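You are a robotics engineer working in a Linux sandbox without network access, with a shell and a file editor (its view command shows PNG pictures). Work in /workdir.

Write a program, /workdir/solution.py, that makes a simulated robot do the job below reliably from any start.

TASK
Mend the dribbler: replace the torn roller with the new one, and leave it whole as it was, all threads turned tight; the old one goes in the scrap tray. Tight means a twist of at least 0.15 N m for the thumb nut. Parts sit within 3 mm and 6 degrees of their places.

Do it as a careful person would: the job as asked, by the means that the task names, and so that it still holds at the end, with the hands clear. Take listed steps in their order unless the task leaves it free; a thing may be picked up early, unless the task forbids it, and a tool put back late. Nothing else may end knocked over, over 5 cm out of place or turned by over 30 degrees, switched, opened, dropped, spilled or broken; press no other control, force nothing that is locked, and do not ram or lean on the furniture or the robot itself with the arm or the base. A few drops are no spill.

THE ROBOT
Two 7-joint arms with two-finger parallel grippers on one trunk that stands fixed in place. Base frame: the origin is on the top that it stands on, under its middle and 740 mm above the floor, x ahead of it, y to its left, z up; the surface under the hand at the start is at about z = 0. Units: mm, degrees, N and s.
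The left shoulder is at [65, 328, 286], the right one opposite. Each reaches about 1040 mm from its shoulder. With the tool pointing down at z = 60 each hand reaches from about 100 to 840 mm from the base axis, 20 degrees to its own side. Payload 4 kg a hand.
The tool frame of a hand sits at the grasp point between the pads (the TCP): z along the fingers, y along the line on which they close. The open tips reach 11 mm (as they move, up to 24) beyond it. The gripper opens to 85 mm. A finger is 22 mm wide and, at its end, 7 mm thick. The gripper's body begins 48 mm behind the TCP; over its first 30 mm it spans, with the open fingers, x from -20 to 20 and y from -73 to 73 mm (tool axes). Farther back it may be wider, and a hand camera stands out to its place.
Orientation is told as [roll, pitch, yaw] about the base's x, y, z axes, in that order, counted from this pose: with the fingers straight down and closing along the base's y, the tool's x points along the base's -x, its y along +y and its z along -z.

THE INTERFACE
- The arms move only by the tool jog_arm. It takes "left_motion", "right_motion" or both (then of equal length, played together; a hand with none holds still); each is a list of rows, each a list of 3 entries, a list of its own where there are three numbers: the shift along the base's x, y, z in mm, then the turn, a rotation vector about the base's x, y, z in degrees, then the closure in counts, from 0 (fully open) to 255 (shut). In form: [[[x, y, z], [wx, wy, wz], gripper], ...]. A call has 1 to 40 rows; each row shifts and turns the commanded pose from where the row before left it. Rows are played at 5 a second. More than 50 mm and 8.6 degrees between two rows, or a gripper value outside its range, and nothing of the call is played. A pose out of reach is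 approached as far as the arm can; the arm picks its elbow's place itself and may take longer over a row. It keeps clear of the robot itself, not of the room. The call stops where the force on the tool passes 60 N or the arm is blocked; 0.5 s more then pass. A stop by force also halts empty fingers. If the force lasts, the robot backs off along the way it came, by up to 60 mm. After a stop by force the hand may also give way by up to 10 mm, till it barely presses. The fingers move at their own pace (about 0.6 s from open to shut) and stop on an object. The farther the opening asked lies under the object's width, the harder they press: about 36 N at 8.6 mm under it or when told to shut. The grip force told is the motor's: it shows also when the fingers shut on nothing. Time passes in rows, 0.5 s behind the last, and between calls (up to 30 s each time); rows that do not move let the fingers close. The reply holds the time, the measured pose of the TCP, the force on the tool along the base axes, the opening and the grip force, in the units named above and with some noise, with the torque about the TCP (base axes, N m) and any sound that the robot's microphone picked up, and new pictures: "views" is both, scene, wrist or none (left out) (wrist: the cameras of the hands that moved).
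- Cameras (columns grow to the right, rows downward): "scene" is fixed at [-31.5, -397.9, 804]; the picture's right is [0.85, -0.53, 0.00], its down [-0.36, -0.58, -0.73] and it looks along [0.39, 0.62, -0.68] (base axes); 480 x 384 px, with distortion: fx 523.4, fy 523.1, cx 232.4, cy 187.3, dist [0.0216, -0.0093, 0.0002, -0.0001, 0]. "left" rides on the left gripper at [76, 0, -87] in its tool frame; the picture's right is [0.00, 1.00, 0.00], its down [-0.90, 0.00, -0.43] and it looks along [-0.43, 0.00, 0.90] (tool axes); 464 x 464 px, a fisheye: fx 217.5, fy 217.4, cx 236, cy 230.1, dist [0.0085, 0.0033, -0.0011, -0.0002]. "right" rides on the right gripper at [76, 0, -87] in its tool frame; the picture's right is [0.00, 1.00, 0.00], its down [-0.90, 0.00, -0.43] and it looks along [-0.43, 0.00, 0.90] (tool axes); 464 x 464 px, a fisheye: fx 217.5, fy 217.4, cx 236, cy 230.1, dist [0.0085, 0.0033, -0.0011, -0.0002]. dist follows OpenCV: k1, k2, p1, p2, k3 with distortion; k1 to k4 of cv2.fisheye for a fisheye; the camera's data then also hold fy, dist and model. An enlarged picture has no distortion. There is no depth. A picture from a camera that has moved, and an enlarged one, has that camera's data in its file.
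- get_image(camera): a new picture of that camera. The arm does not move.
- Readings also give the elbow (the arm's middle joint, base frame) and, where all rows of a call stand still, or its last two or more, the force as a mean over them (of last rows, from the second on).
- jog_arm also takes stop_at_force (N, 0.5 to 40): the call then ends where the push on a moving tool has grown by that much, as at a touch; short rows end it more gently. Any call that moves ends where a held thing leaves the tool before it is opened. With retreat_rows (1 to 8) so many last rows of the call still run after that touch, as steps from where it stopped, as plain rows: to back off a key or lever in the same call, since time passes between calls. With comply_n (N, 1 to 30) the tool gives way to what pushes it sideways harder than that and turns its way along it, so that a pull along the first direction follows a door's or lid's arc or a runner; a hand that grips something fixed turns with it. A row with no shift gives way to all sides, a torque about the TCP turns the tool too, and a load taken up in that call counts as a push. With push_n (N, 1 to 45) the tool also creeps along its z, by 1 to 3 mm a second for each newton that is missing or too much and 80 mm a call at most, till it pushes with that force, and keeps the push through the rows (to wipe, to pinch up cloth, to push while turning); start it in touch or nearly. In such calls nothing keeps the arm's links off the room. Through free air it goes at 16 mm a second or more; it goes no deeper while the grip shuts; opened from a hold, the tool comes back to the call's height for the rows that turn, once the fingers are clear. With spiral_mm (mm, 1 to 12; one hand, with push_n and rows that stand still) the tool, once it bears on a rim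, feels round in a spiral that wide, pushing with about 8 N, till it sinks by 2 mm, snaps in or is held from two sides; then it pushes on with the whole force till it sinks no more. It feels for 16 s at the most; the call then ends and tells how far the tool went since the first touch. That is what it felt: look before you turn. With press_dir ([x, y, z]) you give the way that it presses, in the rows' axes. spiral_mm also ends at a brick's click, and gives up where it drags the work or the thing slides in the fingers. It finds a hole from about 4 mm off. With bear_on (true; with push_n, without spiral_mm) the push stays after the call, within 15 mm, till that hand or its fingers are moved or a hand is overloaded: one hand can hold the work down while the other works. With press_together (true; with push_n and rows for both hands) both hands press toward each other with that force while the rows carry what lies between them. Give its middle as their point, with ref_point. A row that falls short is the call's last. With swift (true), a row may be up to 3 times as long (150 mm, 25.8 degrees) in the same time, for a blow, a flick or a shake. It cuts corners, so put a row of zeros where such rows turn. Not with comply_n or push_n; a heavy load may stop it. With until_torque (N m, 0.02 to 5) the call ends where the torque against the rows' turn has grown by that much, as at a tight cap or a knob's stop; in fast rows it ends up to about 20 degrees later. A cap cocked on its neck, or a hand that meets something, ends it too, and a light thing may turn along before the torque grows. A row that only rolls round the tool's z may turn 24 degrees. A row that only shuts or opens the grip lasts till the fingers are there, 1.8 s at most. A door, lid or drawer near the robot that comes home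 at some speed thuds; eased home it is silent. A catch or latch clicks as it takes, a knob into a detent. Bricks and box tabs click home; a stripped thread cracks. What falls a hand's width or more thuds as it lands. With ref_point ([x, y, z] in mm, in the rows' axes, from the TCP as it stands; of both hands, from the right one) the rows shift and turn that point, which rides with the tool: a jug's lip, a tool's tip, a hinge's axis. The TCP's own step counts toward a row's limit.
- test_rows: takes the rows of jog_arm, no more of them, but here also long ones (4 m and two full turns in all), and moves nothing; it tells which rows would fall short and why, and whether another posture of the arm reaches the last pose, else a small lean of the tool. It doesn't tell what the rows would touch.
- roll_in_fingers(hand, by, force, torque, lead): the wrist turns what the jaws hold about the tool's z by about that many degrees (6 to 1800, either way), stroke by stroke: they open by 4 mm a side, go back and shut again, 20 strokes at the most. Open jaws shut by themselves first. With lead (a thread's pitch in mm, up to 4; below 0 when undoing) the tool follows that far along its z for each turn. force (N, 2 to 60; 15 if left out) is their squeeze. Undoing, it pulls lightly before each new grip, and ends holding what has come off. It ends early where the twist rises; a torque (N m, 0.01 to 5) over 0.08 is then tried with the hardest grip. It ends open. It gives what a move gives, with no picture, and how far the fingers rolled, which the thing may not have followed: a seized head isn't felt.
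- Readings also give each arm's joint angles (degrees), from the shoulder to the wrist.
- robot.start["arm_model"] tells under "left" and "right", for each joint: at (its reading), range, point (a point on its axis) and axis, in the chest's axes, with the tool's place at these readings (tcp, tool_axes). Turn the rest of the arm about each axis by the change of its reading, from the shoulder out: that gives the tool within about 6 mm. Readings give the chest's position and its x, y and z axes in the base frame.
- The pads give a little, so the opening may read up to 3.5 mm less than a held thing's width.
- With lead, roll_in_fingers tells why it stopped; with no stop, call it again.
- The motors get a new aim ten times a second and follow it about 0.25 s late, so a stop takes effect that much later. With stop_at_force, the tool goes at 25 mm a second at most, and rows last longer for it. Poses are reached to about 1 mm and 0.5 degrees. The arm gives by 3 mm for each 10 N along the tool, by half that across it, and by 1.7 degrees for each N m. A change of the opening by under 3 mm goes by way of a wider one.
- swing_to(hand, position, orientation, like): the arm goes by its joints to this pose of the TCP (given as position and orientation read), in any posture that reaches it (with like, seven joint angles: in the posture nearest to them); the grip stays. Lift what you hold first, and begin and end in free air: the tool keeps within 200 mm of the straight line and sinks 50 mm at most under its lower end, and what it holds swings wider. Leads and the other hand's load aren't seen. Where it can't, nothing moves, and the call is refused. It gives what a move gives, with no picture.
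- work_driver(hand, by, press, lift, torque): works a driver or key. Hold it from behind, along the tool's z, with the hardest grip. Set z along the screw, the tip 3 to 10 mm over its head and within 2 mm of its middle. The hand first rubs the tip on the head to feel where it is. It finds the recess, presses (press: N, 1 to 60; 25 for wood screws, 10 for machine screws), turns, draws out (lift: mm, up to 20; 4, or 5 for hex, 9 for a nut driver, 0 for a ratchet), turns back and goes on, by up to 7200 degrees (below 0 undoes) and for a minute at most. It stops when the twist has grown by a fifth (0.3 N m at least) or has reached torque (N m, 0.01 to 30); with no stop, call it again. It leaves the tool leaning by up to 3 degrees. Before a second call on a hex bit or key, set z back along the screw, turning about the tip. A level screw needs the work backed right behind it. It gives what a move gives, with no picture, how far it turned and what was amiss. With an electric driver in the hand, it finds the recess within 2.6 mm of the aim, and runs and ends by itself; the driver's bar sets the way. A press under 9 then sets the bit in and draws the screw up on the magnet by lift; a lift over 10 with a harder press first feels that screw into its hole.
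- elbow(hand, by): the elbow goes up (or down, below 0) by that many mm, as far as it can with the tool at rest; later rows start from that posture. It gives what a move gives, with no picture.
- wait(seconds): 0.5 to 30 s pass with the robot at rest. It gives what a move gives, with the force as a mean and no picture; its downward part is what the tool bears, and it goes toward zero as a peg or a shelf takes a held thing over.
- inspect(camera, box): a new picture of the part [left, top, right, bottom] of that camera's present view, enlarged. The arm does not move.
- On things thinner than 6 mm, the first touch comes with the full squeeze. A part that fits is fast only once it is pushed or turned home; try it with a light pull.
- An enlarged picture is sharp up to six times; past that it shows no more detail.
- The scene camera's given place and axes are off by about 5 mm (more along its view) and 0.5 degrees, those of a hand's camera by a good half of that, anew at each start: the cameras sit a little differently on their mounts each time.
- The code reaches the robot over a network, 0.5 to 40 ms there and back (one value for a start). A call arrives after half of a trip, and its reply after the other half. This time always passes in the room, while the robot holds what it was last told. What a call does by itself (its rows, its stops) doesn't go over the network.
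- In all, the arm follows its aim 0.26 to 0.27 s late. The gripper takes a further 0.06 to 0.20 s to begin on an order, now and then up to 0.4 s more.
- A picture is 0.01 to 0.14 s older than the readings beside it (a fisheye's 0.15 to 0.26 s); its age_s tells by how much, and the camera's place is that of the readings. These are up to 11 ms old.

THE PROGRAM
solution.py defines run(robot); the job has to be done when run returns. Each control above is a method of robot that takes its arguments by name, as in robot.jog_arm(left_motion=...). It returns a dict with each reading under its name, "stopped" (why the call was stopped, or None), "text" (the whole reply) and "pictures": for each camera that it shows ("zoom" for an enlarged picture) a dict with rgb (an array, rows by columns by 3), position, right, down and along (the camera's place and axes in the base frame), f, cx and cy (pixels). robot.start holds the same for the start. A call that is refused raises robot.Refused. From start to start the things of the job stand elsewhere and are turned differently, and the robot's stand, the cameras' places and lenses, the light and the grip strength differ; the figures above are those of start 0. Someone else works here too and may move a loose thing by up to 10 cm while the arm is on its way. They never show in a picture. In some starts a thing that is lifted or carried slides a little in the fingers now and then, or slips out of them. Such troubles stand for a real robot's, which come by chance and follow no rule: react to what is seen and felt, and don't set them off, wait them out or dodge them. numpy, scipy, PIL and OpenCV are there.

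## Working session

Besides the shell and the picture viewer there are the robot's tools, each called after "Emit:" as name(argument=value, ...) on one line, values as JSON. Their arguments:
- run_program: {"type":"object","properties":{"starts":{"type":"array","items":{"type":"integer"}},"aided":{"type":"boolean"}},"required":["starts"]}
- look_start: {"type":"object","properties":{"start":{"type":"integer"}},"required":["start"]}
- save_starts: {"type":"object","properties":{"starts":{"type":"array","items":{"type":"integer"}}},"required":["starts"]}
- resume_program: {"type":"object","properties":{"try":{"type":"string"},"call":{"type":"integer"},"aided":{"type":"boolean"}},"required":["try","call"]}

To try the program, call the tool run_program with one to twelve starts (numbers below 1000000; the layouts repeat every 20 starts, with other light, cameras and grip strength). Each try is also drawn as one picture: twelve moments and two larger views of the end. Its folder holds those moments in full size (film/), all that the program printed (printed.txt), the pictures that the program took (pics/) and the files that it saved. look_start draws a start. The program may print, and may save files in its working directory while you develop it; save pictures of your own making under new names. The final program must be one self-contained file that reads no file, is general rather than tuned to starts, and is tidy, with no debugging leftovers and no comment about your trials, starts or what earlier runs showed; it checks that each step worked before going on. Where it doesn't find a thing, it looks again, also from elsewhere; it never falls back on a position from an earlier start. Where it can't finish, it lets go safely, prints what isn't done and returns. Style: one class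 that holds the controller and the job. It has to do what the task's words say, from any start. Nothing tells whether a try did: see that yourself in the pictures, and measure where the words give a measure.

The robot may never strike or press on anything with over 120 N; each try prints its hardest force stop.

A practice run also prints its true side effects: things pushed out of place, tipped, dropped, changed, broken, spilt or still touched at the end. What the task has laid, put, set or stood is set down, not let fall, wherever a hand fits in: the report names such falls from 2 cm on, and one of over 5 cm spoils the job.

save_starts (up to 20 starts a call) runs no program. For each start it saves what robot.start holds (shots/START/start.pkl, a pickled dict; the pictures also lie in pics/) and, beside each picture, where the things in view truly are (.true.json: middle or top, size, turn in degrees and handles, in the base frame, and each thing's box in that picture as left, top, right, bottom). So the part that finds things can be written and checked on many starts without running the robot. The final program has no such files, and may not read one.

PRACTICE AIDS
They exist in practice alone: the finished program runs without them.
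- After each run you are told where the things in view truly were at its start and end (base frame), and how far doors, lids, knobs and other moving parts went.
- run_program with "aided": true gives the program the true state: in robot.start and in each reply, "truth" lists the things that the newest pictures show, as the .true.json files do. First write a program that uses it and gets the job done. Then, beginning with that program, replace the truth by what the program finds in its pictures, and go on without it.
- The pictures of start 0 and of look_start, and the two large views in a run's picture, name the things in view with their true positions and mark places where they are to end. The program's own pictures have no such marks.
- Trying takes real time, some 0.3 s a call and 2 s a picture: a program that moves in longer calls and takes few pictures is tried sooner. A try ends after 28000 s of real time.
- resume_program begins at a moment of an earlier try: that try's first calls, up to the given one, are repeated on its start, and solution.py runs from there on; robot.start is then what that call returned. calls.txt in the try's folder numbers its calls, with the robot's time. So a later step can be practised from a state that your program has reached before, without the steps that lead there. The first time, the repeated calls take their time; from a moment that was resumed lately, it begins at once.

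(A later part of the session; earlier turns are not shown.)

```bash
cd /workdir && sed -n 1,420p main.py
```

```text
"""Mend the dribbler: swap the torn roller for the new one and close it up again.

One hand does the work and finds everything with its own camera. Lengths are in mm, angles in
degrees, and poses are 4 x 4 matrices in the base frame.
"""
from contextlib import suppress
from itertools import product
from types import SimpleNamespace

import cv2
import numpy as np
from numpy.linalg import inv, norm
from scipy import ndimage
from scipy.spatial.transform import Rotation


# ---------------------------------------------------------------- geometry

def turn(vector):
    return Rotation.from_rotvec(vector, degrees=True).as_matrix()


def turn_vector(axes):
    return Rotation.from_matrix(axes).as_rotvec(degrees=True)


def frame(place=(0, 0, 0), axes=np.eye(3)):
    pose = np.eye(4)
    pose[:3, :3], pose[:3, 3] = axes, place
    return pose


def level(x=0., y=0., z=0., yaw=0.):
    return frame((x, y, z), turn([0, 0, yaw]))


def pitched(angle):
    return frame(axes=turn([0, angle, 0]))


def apply(pose, points):
    return np.asarray(points, float) @ pose[:3, :3].T + pose[:3, 3]


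def heading(pose):
    """Direction of the pose's x axis about the vertical."""
    return np.degrees(np.arctan2(pose[1, 0], pose[0, 0]))


def wrap(angle):
    return (angle + 180) % 360 - 180


def gap(a, b):
    """Level distance between two poses."""
    return norm(a[:2, 3] - b[:2, 3])


def likeness(a, b):
    """One for equal poses, fading as they differ."""
    return np.exp(-norm(a[:3, 3] - b[:3, 3]) / 30 - norm(turn_vector(a[:3, :3].T @ b[:3, :3])) / 30)


def nudged(pose, change, axes=np.eye(3)):
    """The pose shifted by change[:3] and turned in place by change[3:], both along the axes."""
    return frame(pose[:3, 3] + axes @ change[:3], turn(axes @ change[3:]) @ pose[:3, :3])


def unrolled(pose, up):
    """The pose turned about its own x axis till its z axis is as near to up as it gets."""
    side = np.cross(up, pose[:3, 0])
    side /= norm(side)
    return frame(pose[:3, 3], np.column_stack([pose[:3, 0], side, np.cross(pose[:3, 0], side)]))


def box(x0, x1, y0, y1, z0, z1):
    return np.array([[x, y, z] for x in (x0, x1) for y in (y0, y1) for z in (z0, z1)], float)


def solid(corners):
    """Points all through a box."""
    spans = [np.linspace(low, high, int((high - low) / 6) + 2) for low, high in zip(corners.min(0), corners.max(0))]
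    return np.stack(np.meshgrid(*spans), -1).reshape(-1, 3)


def ring(radius, z):
    angle = np.radians(np.arange(0, 360, 12))
    return np.column_stack([radius * np.cos(angle), radius * np.sin(angle), np.full(len(angle), z)])


# ---------------------------------------------------------------- the hand and the dribbler

DOWN = frame(axes=np.diag([-1., 1., -1.]))      # the tool with its fingers straight down
UP = np.array([0., 0., 1.])
STILL = [0., 0., 0.]
SHUT, WIDE = 0., 85.
UPPER_ARM, FOREARM, WRIST = 421., 314., 309.    # the last from the wrist's middle to the TCP
TIP = 23.3                                      # how far the fingertips reach beyond the TCP
NUT_OPENING = 31.                               # round a nut on its stud; any wider meets the bridge's block
LEANS = (-40., 60.)                             # how far the hand can pitch near the table; camera up is positive
SWING = 120.                                    # a stroke at a nut takes the wrist this far either way


def tool_yaw(tool):
    return np.degrees(np.arctan2(-tool[0, 1], tool[1, 1]))


def righted(tool):
    """The tool pose as it is or, if it leans far, with the fingers straight down."""
    return tool if tool[2, 2] < -.8 else level(*tool[:3, 3], tool_yaw(tool)) @ DOWN


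def between(start, goal, step=35., spin=0.):
    """Tool poses straight from start to goal, turning about the vertical the way that is nearest to `spin`."""
    yaw = tool_yaw(start), tool_yaw(goal)
    lean = [turn_vector((level(yaw=-y) @ pose @ DOWN)[:3, :3]) for y, pose in zip(yaw, (start, goal))]
    spin += wrap(yaw[1] - yaw[0] - spin)
    shift = goal[:3, 3] - start[:3, 3]
    count = int(max(1, np.ceil(norm(shift) / step), np.ceil(np.hypot(spin, norm(lean[1] - lean[0])) / 8)))
    return [level(*start[:3, 3] + shift * t, yaw[0] + spin * t)
            @ frame(axes=turn(lean[0] + (lean[1] - lean[0]) * t)) @ DOWN for t in np.linspace(0, 1, count + 1)]


def finger_points(opening, side, back):
    """Points in one finger and its links, in the tool frame, up to `back` behind the TCP."""
    behind = np.arange(-TIP, back, 3.2)
    knots = [-TIP, -17.2, -17, 25, 48, 75]
    half = np.interp(behind, knots, [11, 11, 11, 14, 20, 38])
    thick = np.interp(behind, knots, [7.5, 7.5, 13.5, 32, 50, 54])
    return np.array([[x * w, side * (opening / 2 + y * t), -z]
                     for z, w, t in zip(behind, half, thick)
                     for x in np.linspace(-1, 1, 7) for y in np.linspace(0, 1, 5)])


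def hand_points(opening):
    camera_body = [[x, y, -68] for x in range(20, 101, 8) for y in range(-24, 25, 8)]
    wrist = [ring(np.interp(back, [105, 135], [42, 80]), -back) for back in (*range(65, 180, 10), *range(190, 400, 25))]
    return np.vstack([finger_points(opening, 1, 75), finger_points(opening, -1, 75), camera_body, *wrist])


# The dribbler's frame lies on the table under the bridge's middle, with x towards the studs.
PLATE = box(-55, 45, -80, 80, 0, 8)
CHEEKS = [box(-25, 24, 40, 52, 0, 46), box(-25, 24, -52, -40, 0, 46)]
STUDS = [box(9, 15, 43, 49, 0, 68), box(9, 15, -49, -43, 0, 68)]
DRIVE = [box(-5, 11, -28, 13, 0, 32), box(-9, 15, -38, -24, 0, 36)]
BODY = [PLATE, *CHEEKS, *STUDS, *DRIVE]
COVER = [box(-23, 23, -54, 54, 0, 55), box(-13, 10, -15, 15, 0, 71),       # the bridge in its place
         ring(12, 69) + [12, -46, 0], ring(12, 69) + [12, 46, 0]]           # and the nuts on it
ROLLER_SEAT = level(-11, 0, 40, -90)            # a roller's x axis points to its gear
BRIDGE_SEAT = level(z=46)
NUT_SEATS = [level(12, -46, 55), level(12, 46, 55)]
THREAD_RISE = 5.                                # a nut's height over its seat where the thread begins
STROKE_RISE = .8 * SWING / 180                  # from the thread's pitch
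TIGHT = 0.23                                    # N m, with a margin over the 0.15 asked for
RUBBER = (-36.5, 30.5)                          # the ends of the rubber along a roller
TRAY = np.vstack([box(-80, 80, -40, 40, 0, 30), box(-69.6, 69.6, -50, 50, 0, 30)])      # its corners are cut
LEAFLET_SLOPE, LEAFLET_DEPTH = 265 / 193, 200.


# ---------------------------------------------------------------- colours

def chroma(rgb, tint=(0., 0.)):
    """Red and blue against green, as logarithms counted from the table's tint, and lightness."""
    logs = np.log(np.asarray(rgb, np.float32) + 8)
    return SimpleNamespace(r=logs[..., 0] - logs[..., 1] - tint[0],
                           b=logs[..., 2] - logs[..., 1] - tint[1], light=logs.max(-1), green=logs[..., 1])


def table_tint(picture):
    c = chroma(picture['rgb'][60:250, 100:360])
    table = (c.r < -.04) & (c.b < -.12) & (c.light > 4)
    return np.median(c.r[table]), np.median(c.b[table])


def ramp(value, low, high):
    return np.clip((value - low) / (high - low), 0, 1)


def not_table(c):
    return ramp(np.hypot(c.r, c.b), .04, .24)


def glare(c):
    """How far a warm colour is too bright for the camera, so that it shows less red than it has."""
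    return ramp(c.light, 5.5, 5.55) * ramp(c.r, .02, .07)


def warm(c):
    return np.maximum(ramp(c.r, .05, .32), glare(c))


def wooden(c):
    return (warm(c) > .55) & (c.r < .65) & (c.b > -.4) & (c.b < .1 * glare(c))


def pale(c):
    return (abs(c.r - .23) < .15) & (abs(c.b - .2) < .2)


def blue(c):
    return ramp(c.b - c.r, 0, .6)


def red(c):
    return ramp(c.r, .6, 1) * ramp(c.b, -.4, -.15)


def orange(c):
    return ramp(c.r, .38, .72) * ramp(-c.b, .15, .45) * ramp(c.r + .5 * c.b, .05, .3) * ramp(c.light, 3.9, 4.6)


def glaring_orange(c):
    return np.maximum(orange(c), glare(c) * ramp(-c.b, .28, .45))


def gleaming_orange(c):
    return glaring_orange(c) + .55 * warm(c) * ramp(c.light, 3.9, 4.6)


def brass(c):
    return ramp(-c.b, .3, .55) * ramp(c.r + .5 * c.b, .3, .15)


def gleaming_brass(c):
    white = ramp(c.green, 5.3, 5.48) * not_table(c) * ramp(c.r, .45, .33)
    bluish = ramp(c.green, 4.75, 4.95) * ramp(c.light, 5.1, 5.3) * ramp(c.b - c.r, .1, .35)
    return np.maximum(brass(c), np.maximum(white, bluish))


def grey(c):
    return ramp(np.hypot(c.r - .3, c.b - .07), .27, .12) * ramp(c.light, 5.35, 5.15)


def gleaming_black(c):
    return np.maximum(grey(c), ramp(c.light, 4.9, 4.6) * ramp(c.r, -.05, .1) * ramp(c.b - c.r, .5, .3))


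def dark(c):
    return -(c.light + c.b) / .5


# ---------------------------------------------------------------- pictures

def camera(picture, pose, tint):
    return SimpleNamespace(
        rgb=picture['rgb'].astype(np.float32), pose=pose, tint=tint, hidden=None,
        f=np.array([picture['f'], picture.get('fy', picture['f'])]),
        centre=np.array([picture['cx'], picture['cy']]),
        dist=picture['dist'] if picture.get('model') == 'fisheye' else None)


def given_pose(picture):
    axes = np.column_stack([picture[name] for name in ('right', 'down', 'along')])
    return frame(picture['position'], Rotation.from_matrix(axes).as_matrix())


def project(cam, points):
    q = (np.asarray(points, float) - cam.pose[:3, 3]) @ cam.pose[:3, :3]
    if cam.dist is None:
        return q[..., :2] / np.maximum(q[..., 2:], 1) * cam.f + cam.centre
    radius = np.hypot(q[..., 0], q[..., 1]) + 1e-9
    angle = np.arctan2(radius, q[..., 2])
    bent = angle * np.polyval([*cam.dist[::-1], 1], angle ** 2)
    return q[..., :2] * (bent / radius)[..., None] * cam.f + cam.centre


def sample(image, px):
    px = np.asarray(px, np.float32)
    return cv2.remap(image, px[..., 0], px[..., 1], cv2.INTER_LINEAR)


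def colours(cam, points):
    """The chroma that the picture shows at a list of points."""
    return chroma(sample(cam.rgb, project(cam, points)[None])[0], cam.tint)


def visible(cam, px):
    return sample(cam.hidden, px) + (sample(np.ones_like(cam.hidden), px) == 0) == 0


def fill_hull(mask, px):
    cv2.fillConvexPoly(mask, cv2.convexHull(np.round(px).astype(np.int32)), 1)
    return mask


# ---------------------------------------------------------------- fitting outlines

def outline(rim, colour, keep=lambda points, pose: True):
    """rim(camera, pose) gives a thing's border, inside which it has this colour; keep picks the parts to trust."""
    return SimpleNamespace(rim=rim, colour=colour, keep=keep)


def convex_rim(corners):
    def rim(cam, pose):
        px = project(cam, apply(pose, corners)).astype(np.float32)
        return corners[cv2.convexHull(px, returnPoints=False).ravel()]
    return rim


def rubber_rim(cam, pose):
    """The border of a roller's rubber as the camera sees it; the gear hides one end face."""
    eye = apply(inv(pose), cam.pose[:3, 3])
    half = np.arccos(9 / max(np.hypot(eye[1], eye[2]), 10))
    plain_end = 2 * np.pi - half if eye[0] < RUBBER[0] else -half
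    angle = np.arctan2(eye[2], eye[1]) + np.r_[np.linspace(-half, half, 16), np.linspace(half, plain_end, 16)]
    return np.column_stack([np.repeat(RUBBER[::-1], 16), 9 * np.cos(angle), 9 * np.sin(angle)])


def bore_rim(cam, pose):
    """The mouth of a nut's bore that faces the camera."""
    return ring(2.9, 14 if apply(inv(pose), cam.pose[:3, 3])[2] > 7 else 0)


def bridge_rim(cam, pose):
    """The border of the bridge's deck and, if it is seen from below, of its feet."""
    from_below = apply(inv(pose), cam.pose[:3, 3])[2] < 9
    return convex_rim(box(-22.9, 22.9, -53.9, 53.9, 0 if from_below else 6, 9))(cam, pose)


def solid_on_bridge(points, pose):
    y, z = abs(points[:, 1]), points[:, 2]
    return (z > 8.9) | np.where(z < 5.9, y > 38, y < 32)


def clear_on_nut(points, pose):
    """Of a nut that lies flat only the upper face, since its side mirrors what is round it."""
    z, upright = points[:, 2], pose[2, 2]
    return (z - 9) * np.sign(upright) > 4.9 if abs(upright) > .7 else abs(z - 2) > 1.9


def rubber_outlines(sides, ends):
    """The two sides of a roller's rubber, its end at the gear and its plain end, by their colours."""
    return [outline(rubber_rim, sides, lambda p, _: (p[:, 0] > RUBBER[0]) & (p[:, 0] < RUBBER[1])),
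            outline(rubber_rim, ends, lambda p, _: p[:, 0] >= RUBBER[1]),
            outline(rubber_rim, ends, lambda p, _: p[:, 0] <= RUBBER[0])]


PLATE_OUTLINE = outline(convex_rim(PLATE), warm)
BRIDGE_OUTLINE = outline(bridge_rim, blue, solid_on_bridge)
TRAY_OUTLINE = outline(convex_rim(TRAY), red)
NUT_OUTLINE = outline(convex_rim(np.vstack([ring(6.9, 0), ring(11.6, 4), ring(11.6, 14)])),
                      gleaming_brass, clear_on_nut)
BORE_OUTLINE = outline(bore_rim, dark)


def trace(cam, pose, shape, reach):
    """Seeks the outline's edge within `reach` pixels of where the pose puts it.

    Gives the points of the outline that were matched, their normals and matches in the picture,
    and how many points were in view.
    """
    rim = shape.rim(cam, pose)
    px = project(cam, apply(pose, rim))
    side = np.roll(px, -1, 0) - px
    length = norm(side, axis=1)
    ends = np.cumsum(length)
    along = np.linspace(0, ends[-1], 2 * int(np.clip(ends[-1] / 3, 8, 900)) + 1)[1::2]
    k = np.searchsorted(ends, along)
    points = rim[k] + (np.roll(rim, -1, 0) - rim)[k] * (1 - (ends[k] - along) / length[k])[:, None]
    outward = np.sign(np.sum(px[:, 0] * side[:, 1] - px[:, 1] * side[:, 0]))
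    normals = outward * side[k, ::-1] * [1, -1] / length[k, None]
    px = project(cam, apply(pose, points))

    offsets = np.arange(-reach - 3, reach + 3.1, .5)
    rays = px[:, None] + normals[:, None] * offsets[:, None]
    rgb = sample(cam.rgb, rays)
    score = shape.colour(chroma(rgb, cam.tint))
    fall = score[:, 4:-6] - score[:, 6:-4] + .5 * (score[:, :-10] - score[:, 10:])
    best = np.argmax(fall[:, 1:-1] - .1 * abs(offsets[6:-6]) / reach, 1) + 6
    window = np.arange(len(px))[:, None], best[:, None] + np.arange(-6, 7)
    rgb, score = rgb[window], score[window]
    inner, outer = rgb[:, :2].mean(1), rgb[:, -2:].mean(1)
    contrast = np.maximum(np.sum((inner - outer) ** 2, 1), 1)
    share = np.einsum('nkc,nc->nk', rgb[:, 2:-2] - outer[:, None], inner - outer) / contrast[:, None]
    matches = px + normals * (offsets[best] - 2.25 + .5 * np.clip(share, 0, 1).sum(1))[:, None]

    shown = visible(cam, px[None])[0] & shape.keep(points, pose)
    good = shown & visible(cam, rays[window]).all(1) & (score[:, :2].mean(1) - score[:, -2:].mean(1) > .45)
    return points[good], normals[good], matches[good], shown.sum()


def fit(scene, spread, reaches=(24, 12, 6, 3)):
    """Finds the numbers x that lay scene(x), a list of (camera, pose, outline), on the pictures.

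    spread tells how far each number may be from zero. Also gives the share of the edges that fit.
    """
    x, stiffness = np.zeros(len(spread)), 1 / np.square(spread)
    for reach in reaches:
        traced = [trace(*item, reach) for item in scene(x)]

        def misses(trial):
            return np.concatenate([np.sum((project(cam, apply(pose, points)) - matches) * normals, 1)
                                   for (cam, pose, _), (points, normals, matches, _) in zip(scene(trial), traced)])

        for scale in (reach, reach / 2, reach / 4, reach / 4):
            miss = misses(x)
            slope = np.column_stack([(misses(x + step) - miss) * 100 for step in np.eye(len(x)) / 100])
            weighted = slope.T / (1 + (miss / scale) ** 2)
            x = x - np.linalg.solve(weighted @ slope + np.diag(stiffness), weighted @ miss + stiffness * x)
    return x, np.sum(abs(misses(x)) < 2) / max(sum(item[3] for item in traced), 20)


def fit_pose(cams, guess, outlines, spread, axes=np.eye(3), reaches=(32, 16, 8, 4, 3)):
    def scene(change):
        pose = nudged(guess, change, axes)
        return [(cam, pose, shape) for cam in cams for shape in outlines]

    change, quality = fit(scene, spread, reaches)
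    return nudged(guess, change, axes), quality


def best_fit(cams, guess, outlines, spread, axes=np.eye(3)):
    """The best of three fits that begin at different places along the part's x axis."""
    fits = [fit_pose(cams, guess @ level(shift), outlines, spread, axes) for shift in (0, -7, 7)]
    return max(fits, key=lambda found: found[1] - gap(found[0], guess) / 400)


def facing_side(cam, roller, places):
    """For each of these places along a roller, points across the side that faces the camera."""
    eye = apply(inv(roller), cam.pose[:3, 3])
```

```bash
cd /workdir && sed -n 420,850p main.py
```

```text
    eye = apply(inv(roller), cam.pose[:3, 3])
    angle = np.arctan2(eye[2], eye[1]) + np.linspace(-1, 1, 15)
    return apply(roller, [[[x, 8.5 * np.cos(a), 8.5 * np.sin(a)] for a in angle] for x in places])


def gear_ahead(cam, roller):
    """How much more brass there is at the end of the rubber to which the x axis points than at the other."""
    beyond = np.arange(9)
    ahead, behind = (colours(cam, np.vstack(facing_side(cam, roller, places)))
                     for places in (RUBBER[1] + beyond, RUBBER[0] - beyond))
    return brass(ahead).mean() - brass(behind).mean()


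def slid_to_ends(cams, roller):
    """The roller's pose, slid along its axis till the colour is even up to the rubber's ends and changes there."""
    shifts = np.arange(-15, 15.1, .5)
    merit = -abs(shifts)
    for cam, (end, outward) in product(cams, zip(RUBBER, (-1, 1))):
        px = [project(cam, facing_side(cam, roller, end + shifts + outward * beyond)) for beyond in (-7, -4, -1, 1)]
        steps = np.minimum(norm(np.diff([sample(cam.rgb, p) for p in px], axis=0), axis=-1), 50)
        merit += np.sum((steps[2] - steps[:2].max(0)) * visible(cam, px[0]) * visible(cam, px[-1]), 1)
    return roller @ level(shifts[merit.argmax()])


def holes_ahead(cam, bridge, x):
    """Whether the blue is broken, by holes or nuts, on the side to which the x axis points."""
    spots = np.vstack([ring(r, 9) + [x, y, 0] for r in (.7, 1.8) for y in (-46, 46)])
    ahead, behind = (colours(cam, apply(bridge, spots * [side, 1, 1])) for side in (1, -1))
    return np.mean(blue(ahead) * np.exp(ahead.light)) < np.mean(blue(behind) * np.exp(behind.light))


def block_shown(cams, bridge):
    """How far the pictures are black where the bridge's block should be, or blue where its deck hides it."""
    block, agreement = solid(box(-7, 7, -10, 10, 14, 22)), []
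    for cam in cams:
        eye = apply(inv(bridge), cam.pose[:3, 3])
        crossing = block[:, 0] + (eye[0] - block[:, 0]) * (block[:, 2] - 9) / np.maximum(block[:, 2] - eye[2], 1)
        c = colours(cam, apply(bridge, block))
        agreement.append(np.where((eye[2] < 9) & (abs(crossing) < 23), blue(c), gleaming_black(c)))
    return np.mean(agreement)


# ---------------------------------------------------------------- the table from above

CELL = 2.
GRID = np.stack(np.meshgrid(np.arange(0, 820, CELL), np.arange(-850, 850, CELL), [0.], indexing='ij'), -1)[:, :, 0]


def cells(points):
    index = np.round((points[..., :2] - GRID[0, 0, :2]) / CELL).astype(int)
    return tuple(np.clip(index[..., k], 0, GRID.shape[k] - 1) for k in (0, 1))


def away(pose):
    """Each cell's level distance from the pose."""
    return norm(GRID[..., :2] - pose[:2, 3], axis=-1)


def peak(score):
    return GRID[np.unravel_index(score.argmax(), score.shape)]


def footprint(points):
    return fill_hull(np.zeros(GRID.shape[:2], np.uint8), np.column_stack(cells(points)[::-1])) > 0


def shadow(view, points):
    """The cells that a convex thing covers in a view from above, with a small rim."""
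    dropped = view.eye + (points - view.eye) * (view.eye[2] / (view.eye[2] - points[:, 2:]))
    return ndimage.binary_dilation(footprint(dropped), iterations=2)


def from_above(cam, laden=False):
    """Lays a fisheye picture on the table, and tells what stands on the table from what does not."""
    px = project(cam, GRID)
    off = px - cam.centre
    seen = (off[..., 1] < 20) & (norm(off, axis=-1) < 238) & (abs(off) < 224).all(-1)
    if laden:
        seen &= (off[..., 1] < -75) | (abs(off[..., 0]) > 115)
    c = chroma(sample(cam.rgb, px), cam.tint)
    bare = seen & (not_table(c) < .5) & (c.light > 3.4)
    labels, _ = ndimage.label(ndimage.binary_opening(seen & (bare | ~pale(c))))
    mostly_table = np.flatnonzero(np.bincount(labels[bare & (labels > 0)], minlength=1) > 1500)
    table = ndimage.binary_fill_holes(np.isin(labels, mostly_table))
    return SimpleNamespace(cam=cam, eye=cam.pose[:3, 3], c=c, seen=seen, table=table, bare=bare & table)


def patches(view, mask, z, lengths, widths):
    """The level poses, x along the length, of the patches of this size on the table, taken to be at height z."""
    found, mask = [], mask & view.seen & view.table
    for border in cv2.findContours(mask.astype(np.uint8), cv2.RETR_LIST, cv2.CHAIN_APPROX_NONE)[0]:
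        spots = view.eye + (GRID[border[:, 0, 1], border[:, 0, 0]] - view.eye) * (1 - z / view.eye[2])
        (x, y), (length, width), yaw = cv2.minAreaRect(spots[:, :2].astype(np.float32))
        if length < width:
            length, width, yaw = width, length, yaw + 90
        outer = cv2.contourArea(border, oriented=True) < 0
        if outer and lengths[0] < length + CELL < lengths[1] and widths[0] < width + CELL < widths[1]:
            found.append(level(x, y, z, yaw))
    return found


def spot_dribbler(view):
    """The dribbler is a blue bar on a wooden plate with table round it, unlike its printed likeness."""
    for bar in patches(view, blue(view.c) > .6, 55, (88, 125), (36, 62)):
        pose = level(*bar[:2, 3], 0, heading(bar) + 90)
        if not holes_ahead(view.cam, pose @ BRIDGE_SEAT, 15):
            pose = pose @ level(yaw=180)
        plate = footprint(apply(pose, PLATE))
        around = footprint(apply(pose, box(-80, 70, -105, 105, 0, 0))) & ~plate
        if wooden(view.c)[plate].mean() > .2 and view.bare[around].mean() > .3:
            return pose
    return None


def spot_tray(view):
    return next((p @ level(z=-25) for p in patches(view, red(view.c) > .5, 25, (140, 190), (82, 128))), None)


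def is_empty(cam, tray):
    floor = apply(tray, [[x, y, 12] for x in range(-30, 31, 4) for y in range(-38, 39, 2)])
    return red(colours(cam, floor)).mean() > .9


def spot_leaflet(view, near):
    """The footprint of the leaning leaflet, from the longest straight border of the table nearby."""
    border = GRID[view.table & ndimage.binary_dilation(view.seen & ~view.table)][:, :2] - near[:2, 3]
    close = border[norm(border, axis=1) < 300]
    votes = np.array([np.histogram(close @ level(yaw=yaw)[:2, 0], np.arange(40, 305, 5))[0] for yaw in range(360)])
    yaw, depth = np.unravel_index(votes.argmax(), votes.shape)
    if votes.max() < 35:
        return None
    pose = level(*near[:2, 3], 0, yaw) @ level(42.5 + 5 * depth)
    local = apply(inv(pose), np.column_stack([border + near[:2, 3], np.zeros(len(border))]))
    along = np.sort(local[abs(local[:, 0]) < 6, 1])
    run = max(np.split(along, np.flatnonzero(np.diff(along) > 110) + 1), key=len)
    return SimpleNamespace(pose=pose, span=(run[0] - 6, run[-1] + 6))


# ---------------------------------------------------------------- the loose parts

def part(name, outlines, bounds, **measures):
    """A kind of part, or a way of holding one.

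    Its measures are: width, between the pads; opening, of the fingers that take it; room, the bare
    table that it needs round it; and, for a roller or nut, hold, the TCP's height over its origin.
    """
    return SimpleNamespace(name=name, outlines=outlines, bounds=bounds, **measures)


ROLLER = dict(bounds=box(-53, 53, -9, 9, -9, 9), width=18, opening=32, hold=17, room=78)
NEW_ROLLER = part('new roller', rubber_outlines(gleaming_orange, orange), **ROLLER)
TORN_ROLLER = part('torn roller', rubber_outlines(grey, grey), **ROLLER)
NUT = part('thumb nut', [NUT_OUTLINE, BORE_OUTLINE], box(-12, 12, -12, 12, 0, 14),
           width=24, opening=36, hold=27.5, room=55)
BRIDGE = part('bridge', [BRIDGE_OUTLINE], np.vstack([box(-23, 23, -54, 54, 0, 9), box(-13, 10, -15, 15, 9, 25)]),
              width=30, opening=46, room=88)
BRIDGE_ENDWAYS = part('bridge', BRIDGE.outlines, BRIDGE.bounds, width=23, opening=39, room=88)
BRIDGE_BY_FOOT = part('bridge', BRIDGE.outlines, BRIDGE.bounds, width=16, opening=28, room=88)
BRIDGE_REVERSED = level(z=12) @ pitched(180)        # the same deck with the block on its other side
ROLLER_REVERSED = level(sum(RUBBER), 0, 0, 180)     # the same rubber with the gear at its other end
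NUT_REVERSED = level(z=18) @ pitched(180)           # the same knurl with the boss on its other side
NUT_ON_RIM = level(z=12) @ pitched(90) @ level(z=-9)


def grey_bars(view):
    """The merits and level poses of the bars that look like the torn roller: grey, of its size, brass at an end."""
    c, shade = view.c, view.c.light - np.median(view.c.light[view.bare])
    rubber = ramp(np.hypot(c.r - .32, c.b - .04), .1, .05) * ramp(shade, -.8, -.55) * ramp(shade, .4, .25) * view.seen
    bar = np.zeros((61, 61), np.float32)
    bar[16:45, 28:33], bar[16:45, [21, 22, 38, 39]], bar[[2, 3, 4, 56, 57, 58], 28:33] = 1 / 145, -.6 / 116, -.7 / 30
    yaws = np.arange(0, 180, 7.5)
    scores = np.array([cv2.filter2D(rubber.astype(np.float32), -1, ndimage.rotate(bar, yaw, reshape=False, order=1))
                       for yaw in yaws])
    score, found = scores.max(0) * ndimage.maximum_filter(view.table, 41), []
    end, flank = solid(box(24, 48, -8, 8, 0, 0)), solid(box(-30, 30, 18, 30, 0, 0))
    while score.max() > .5:
        spot = peak(score)
        pose = level(*view.eye + (spot - view.eye) * (1 - 9 / view.eye[2]), yaws[scores[(..., *cells(spot))].argmax()])
        gear, paper = (max(colour(colours(view.cam, apply(pose, side * points))).mean() for side in (1, -1))
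                       for colour, points in ((brass, end), (pale, flank)))
        found.append((score.max() + 6 * min(gear, .04) - .3 * paper, pose))
        score[away(frame(spot)) < 45] = 0
    return found


def sightings(view, item):
    """How well and where the view shows something like this part, if it lay on the table."""
    c = view.c
    if item is TORN_ROLLER:
        return [(merit, p @ level(-np.mean(RUBBER))) for merit, p in grey_bars(view)]
    if item is NEW_ROLLER:
        return [(1, p @ level(-np.mean(RUBBER))) for colour in (orange, glaring_orange)
                for p in patches(view, colour(c) > .5, 9, (48, 95), (9, 30))]
    if item is BRIDGE:
        return [(1, p @ level(z=-9, yaw=90)) for p in patches(view, blue(c) > .6, 9, (88, 145), (12, 72))]
    masks = ~view.bare, ndimage.binary_closing(brass(c) > .5)
    return [(1, p @ level(z=-9)) for mask in masks for p in patches(view, mask, 9, (19, 42), (11, 38))
            if gleaming_brass(colours(view.cam, apply(p, ring(5, 0)))).mean() > .25]


def guesses_from(eye, item, sighting):
    """The poses that a part may have, the likeliest first, if it was sighted so from this eye."""
    sight = eye - sighting[:3, 3]
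    poses = [level(*sight * rise / sight[2]) @ sighting for rise in (0, 14, 30, 46, 60)]
    if item is NUT:
        return poses + [pose @ level(yaw=yaw) @ NUT_ON_RIM for pose in poses[:2] for yaw in range(0, 180, 30)]
    slopes = [frame(axes=turn(axis * angle)) for axis in np.eye(3)[int(item is not BRIDGE):2] for angle in (35, -35)]
    on_edge = [poses[1] @ pitched(angle) for angle in (125, -125) if item is BRIDGE]
    return poses + on_edge + [pose @ slope for pose in poses[1:4:2] for slope in slopes]


def fit_part(cams, item, guess):
    """The pose of a part that lies near the guess in all these pictures, and how well it fits."""
    spread = [8, 8, 6, .5, .5, 15] if item is NUT else [8, 8, 6, 5, 5, 8]
    pose, quality = best_fit(cams, guess, item.outlines, spread)
    if item is NUT:
        fits = [fit_pose(cams, pose @ way_up, item.outlines, spread) for way_up in (np.eye(4), NUT_REVERSED)]
        pose, quality = max(fits, key=lambda found: found[1])
    if item is BRIDGE:
        if block_shown(cams, pose) < .5:
            pose, quality = fit_pose(cams, pose @ BRIDGE_REVERSED, item.outlines, spread)
        quality *= min(block_shown(cams, pose) + .1, 1)
        if not holes_ahead(cams[-1], pose, 12):
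            pose = pose @ level(yaw=180)
    if item in (NEW_ROLLER, TORN_ROLLER):
        pose, quality = fit_pose(cams, pose, item.outlines[:1], spread, reaches=(20, 12, 6, 3))
        pose = slid_to_ends(cams, unrolled(pose, UP))
        if sum(gear_ahead(cam, pose) for cam in cams) < 0:
            pose = pose @ ROLLER_REVERSED
    return pose, quality


def bridge_grasps(item, pose):
    """The bridge is taken by its block, from above or, if it stands on its edge, from the side; else by a foot."""
    if item is BRIDGE:
        tips = [(0, level(z=11.7))] + [(0, level(-1.5, 0, 23.5) @ pitched(side)) for side in (90, -90)]
    elif item is BRIDGE_ENDWAYS:
        tips = [(15, level(-1.5, 0, 11 + abs(lean) / 5, 90) @ pitched(lean)) for lean in (12, -12, 22, -22, 32, -32)]
    else:
        tips = [(35, level(0, foot, 4.7 - abs(lean) / 6) @ pitched(180 + lean))
                for foot in (46, -46) for lean in (0, 25, -25, 50, -50)]
    poses = [(cost, pose @ tip @ level(z=TIP, yaw=yaw) @ DOWN) for cost, tip in tips for yaw in (0, 180)]
    return [(cost + 60 * (1 + grasp[2, 2]), grasp) for cost, grasp in poses if grasp[2, 2] < -.4]


def grasps(item, pose):
    """The tool poses in which a part that lies so can be taken, each with a cost.

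    A nut or bridge that has toppled is taken with the hand leaning, so that leaning the other way rights it.
    """
    if item.name == BRIDGE.name:
        return bridge_grasps(item, pose)
    if item is not NUT:
        return [(abs(shift) / 5 + 2 * (abs(shift) > 9) + abs(lean) / 6 + rise,
                 pose @ frame((shift, 0, 0), turn([lean, 0, 0])) @ level(z=item.hold + rise, yaw=yaw) @ DOWN)
                for shift in (0, 7, -7, 15, -15, 23, -23) for lean in (0, 8, -8, 16, -16, 26, -26)
                for rise in (0, 2.5) for yaw in (0, 180)]
    middle, (x, y, z) = apply(pose, [0, 0, 9]), pose[:3, 2]
    yaws = range(0, 360, 15) if abs(z) > .9 else [np.degrees(np.arctan2(-y, -x)) + yaw for yaw in (0, 180)]
    leans = [(0, 0)] if z > .9 else [(0, -25), (8, -12), (16, 0)]
    inset = level(-6, 0, -21.5) if z < -.9 else level(z=9 - item.hold)
    shifts = (0, 6, -6) if abs(z) > .9 else (0, 6, -6, 11, -11)
    poses = [(cost + shift ** 2 / 12, level(*middle, yaw) @ pitched(lean) @ DOWN @ level(shift) @ inset)
             for yaw in yaws for cost, lean in leans for shift in shifts]
    return [(cost + 18 * (grasp[:3, 0] @ pose[:3, 2] < -.6), grasp) for cost, grasp in poses]


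def crowding(heights, inland):
    """A function that tells how near a set of points comes to what stands on the table, or may stand beyond it."""
    heights = np.where(inland > 0, heights, 500).astype(np.float32)
    widened = [cv2.dilate(heights, cv2.getStructuringElement(cv2.MORPH_ELLIPSE, (size, size))) for size in (7, 5, 3, 1)]

    def cost(points):
        where = cells(points)
        hits = np.array([np.sum(points[:, 2] < wide[where] + .8) for wide in widened])
        return (hits > 0) @ [1, 2, 6, 25] + hits[-1] / 5
    return cost


def required(found, name):
    if found is None:
        raise LookupError(f'the {name} is not to be seen')
    return found


class DribblerMender:
    """Moves the arms and does the job.

    A LookupError means that a part is not where it should be, and the step is tried again;
    a RuntimeError ends the job.
    """

    def __init__(self, robot):
        self.robot = robot
        self.reply = robot.start
        self.hand = self.worker = self.helper = None
        self.aim = self.opening = None          # what the moving hand was last told
        self.mounts, self.aside = {}, {}        # for each hand, its camera's pose on it and where it waits
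        self.load = self.held = None            # the part in the hand, and its pose in the tool frame
        self.slack = 0.                         # how much lower the part may hang, if that pose is in doubt
        self.dribbler = self.leaflet = self.view = None
        self.clutter = np.full(GRID.shape[:2], 32.)
        self.covered = True                     # whether the bridge is on
        self.roller_out = False                 # whether the torn roller has left its seat
        self.studs = [SimpleNamespace(seat=None, has_nut=True) for _ in NUT_SEATS]
        self.bad_places, self.false_leads, self.failed_grasps = [], [], []

    # ------------------------------------------------------------ readings and motion

    def reading(self, name):
        return self.reply[f'{self.hand}_{name}']

    def tool(self):
        axes = Rotation.from_euler('xyz', self.reading('orientation'), degrees=True).as_matrix()
        return frame(self.reading('position'), axes) @ DOWN

    def use(self, hand):
        """Makes this hand the one that moves and looks."""
        self.hand, self.opening = hand, WIDE
        self.aim = self.tool()
        self.mounts.setdefault(hand, inv(self.aim) @ given_pose(self.robot.start['pictures'][hand]))

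    def shoulder(self, hand=None):
        joint = self.robot.start['arm_model'][hand or self.hand]['point'][1]
        return level(*(np.array(self.robot.start['chest position']) + joint))

    def bearing(self, pose):
        x, y = pose[:2, 3] - self.shoulder()[:2, 3]
        return np.degrees(np.arctan2(y, x))

    def posture(self, goal):
        """The wrist's distance from the shoulder, its bend and its roll at the goal, with the elbow at its highest."""
        line = apply(goal, [0, 0, -WRIST]) - self.shoulder()[:3, 3]
        span = norm(line)
        drop = np.arccos(np.clip((span ** 2 + FOREARM ** 2 - UPPER_ARM ** 2) / (2 * span * FOREARM), -1, 1))
        slope = max(np.arcsin(line[2] / span) - drop, -1.5)
        outward = np.r_[line[:2] / norm(line[:2]), 0]
        x, y, z = (outward * np.cos(slope) + UP * np.sin(slope)) @ goal[:3, :3]
        bend = np.arctan2((outward * np.sin(slope) - UP * np.cos(slope)) @ goal[:3, 2], z)
        return SimpleNamespace(span=span, bend=np.degrees(bend), roll=np.degrees(np.arctan2(y, x)))

    def last_joint(self):
        """The last joint's angle, counted anticlockwise from above for either arm."""
        arm = self.robot.start['arm_model'][self.hand]
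        return -np.sign(np.dot(arm['axis'][6], arm['tool_axes'][2])) * self.reading('joint angles')[6]

    def wrist(self, goal=None):
        """The last joint's angle, now or at the goal, if the elbow were at its highest.

        It is zero where the tool's x axis points away from the shoulder.
        """
        joint = self.last_joint()
        now = joint + wrap(self.posture(self.aim).roll - joint)
        if goal is None:
            return now
        then = self.posture(goal).roll
        return then + 360 * np.sign(now) if abs(then) > 172 and then * now < 0 else then

    def upright(self, place, wrist):
        """The tool pointing down at this place, with the last joint at this angle."""
        return level(*place, self.bearing(frame(place)) + wrist - 180) @ DOWN

    def stretch(self, goal):
        """A cost that grows as the goal takes the arm too far out or in, or the wrist too straight or bent."""
        arm = self.posture(goal)
        return (max(arm.span - 705, 255 - arm.span, 0) + max(arm.bend - 105, 15 - arm.bend, 0)) / 5

    def strain(self, goal):
        """The stretch, and costs for taking the last joint far or towards its stops, and the wrist near the chest."""
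        wrist, near_chest = self.wrist(goal), max(160 - apply(goal, [0, 0, -WRIST])[0], 0)
        return self.stretch(goal) + max(abs(wrist) - 140, 0) / 20 + abs(wrist - self.wrist()) / 250 + near_chest / 10

    def row(self, shift=STILL, spin=STILL):
        counts = int(np.clip(round((WIDE - self.opening) * 3), 0, 255))
        return [[float(v) for v in shift], [float(v) for v in spin], counts]

    def way_to(self, goal, step=35.):
        return between(self.aim, goal, step)

    def roomy_way_to(self, goal, step):
        """Poses that turn the way the wrist has room for, and never while the tool leans far."""
        start, end = righted(self.aim), righted(goal)
        wrist = self.wrist() + wrap(self.posture(start).roll - self.wrist())
        way = between(start, end, step, self.wrist(end) - wrist + wrap(self.bearing(end) - self.bearing(start)))
        if start is not self.aim:
            way = between(self.aim, start) + way[1:]
        return way if end is goal else way + between(end, goal)[1:]

    def rows_along(self, way):
        return [self.row(b[:3, 3] - a[:3, 3], turn_vector(b[:3, :3] @ a[:3, :3].T)) for a, b in zip(way, way[1:])]

    def rolling(self, angle):
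        count = int(np.ceil(abs(angle) / 20.01))
        return [self.row(spin=UP * angle / count) for _ in range(count)]

    def play(self, rows, **options):
        """Plays the rows and keeps track of the commanded pose. Tells whether they were stopped."""
        for first in range(0, len(rows), 40):
            batch = rows[first:first + 40]
            self.reply = self.robot.jog_arm(**{f'{self.hand}_motion': batch}, **options)
            for shift, spin, _ in batch:
                self.aim = nudged(self.aim, np.r_[shift, spin])
            if self.reply['stopped'] or 'push_n' in options:
                self.aim = self.tool()
                break
        if self.load and self.reading('gripper_width') < self.load.width - 6:
            lost, self.load, self.slack = self.load, None, 0.
            raise LookupError(f'the {lost.name} slipped out of the fingers')
        return bool(self.reply['stopped'])

    def settle(self, tolerance=8.):
        """Draws the aim a little towards the pose that is read in free air; tells whether the two agree."""
        tool = self.tool()
        miss = np.r_[tool[:3, 3] - self.aim[:3, 3], turn_vector(tool[:3, :3] @ self.aim[:3, :3].T)]
        there = norm(miss[:3]) < tolerance and norm(miss[3:]) < tolerance / 2
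        self.aim = nudged(self.aim, miss * .2) if there else tool
        return there

    def follow(self, way):
        """Moves through free air along these poses. If it cannot get to the last, it goes back the way it came."""
        goal, rest = way[-1], way
        for tolerance in (4, 4, 8):
            if self.play(self.rows_along(rest) + [self.row()]) and 'left the tool' not in self.reply['stopped']:
                break
            if self.settle(tolerance) and norm(self.aim[:3, 3] - goal[:3, 3]) < tolerance:
                return
            rest = self.way_to(goal, 20)
        reached = np.argmax([likeness(pose, self.aim) for pose in way])
        self.play(self.rows_along(self.way_to(way[reached]) + way[:reached][::-1]) + [self.row()])
        self.settle()
        raise LookupError(f'the hand did not get to {goal[:3, 3].round()}')
```

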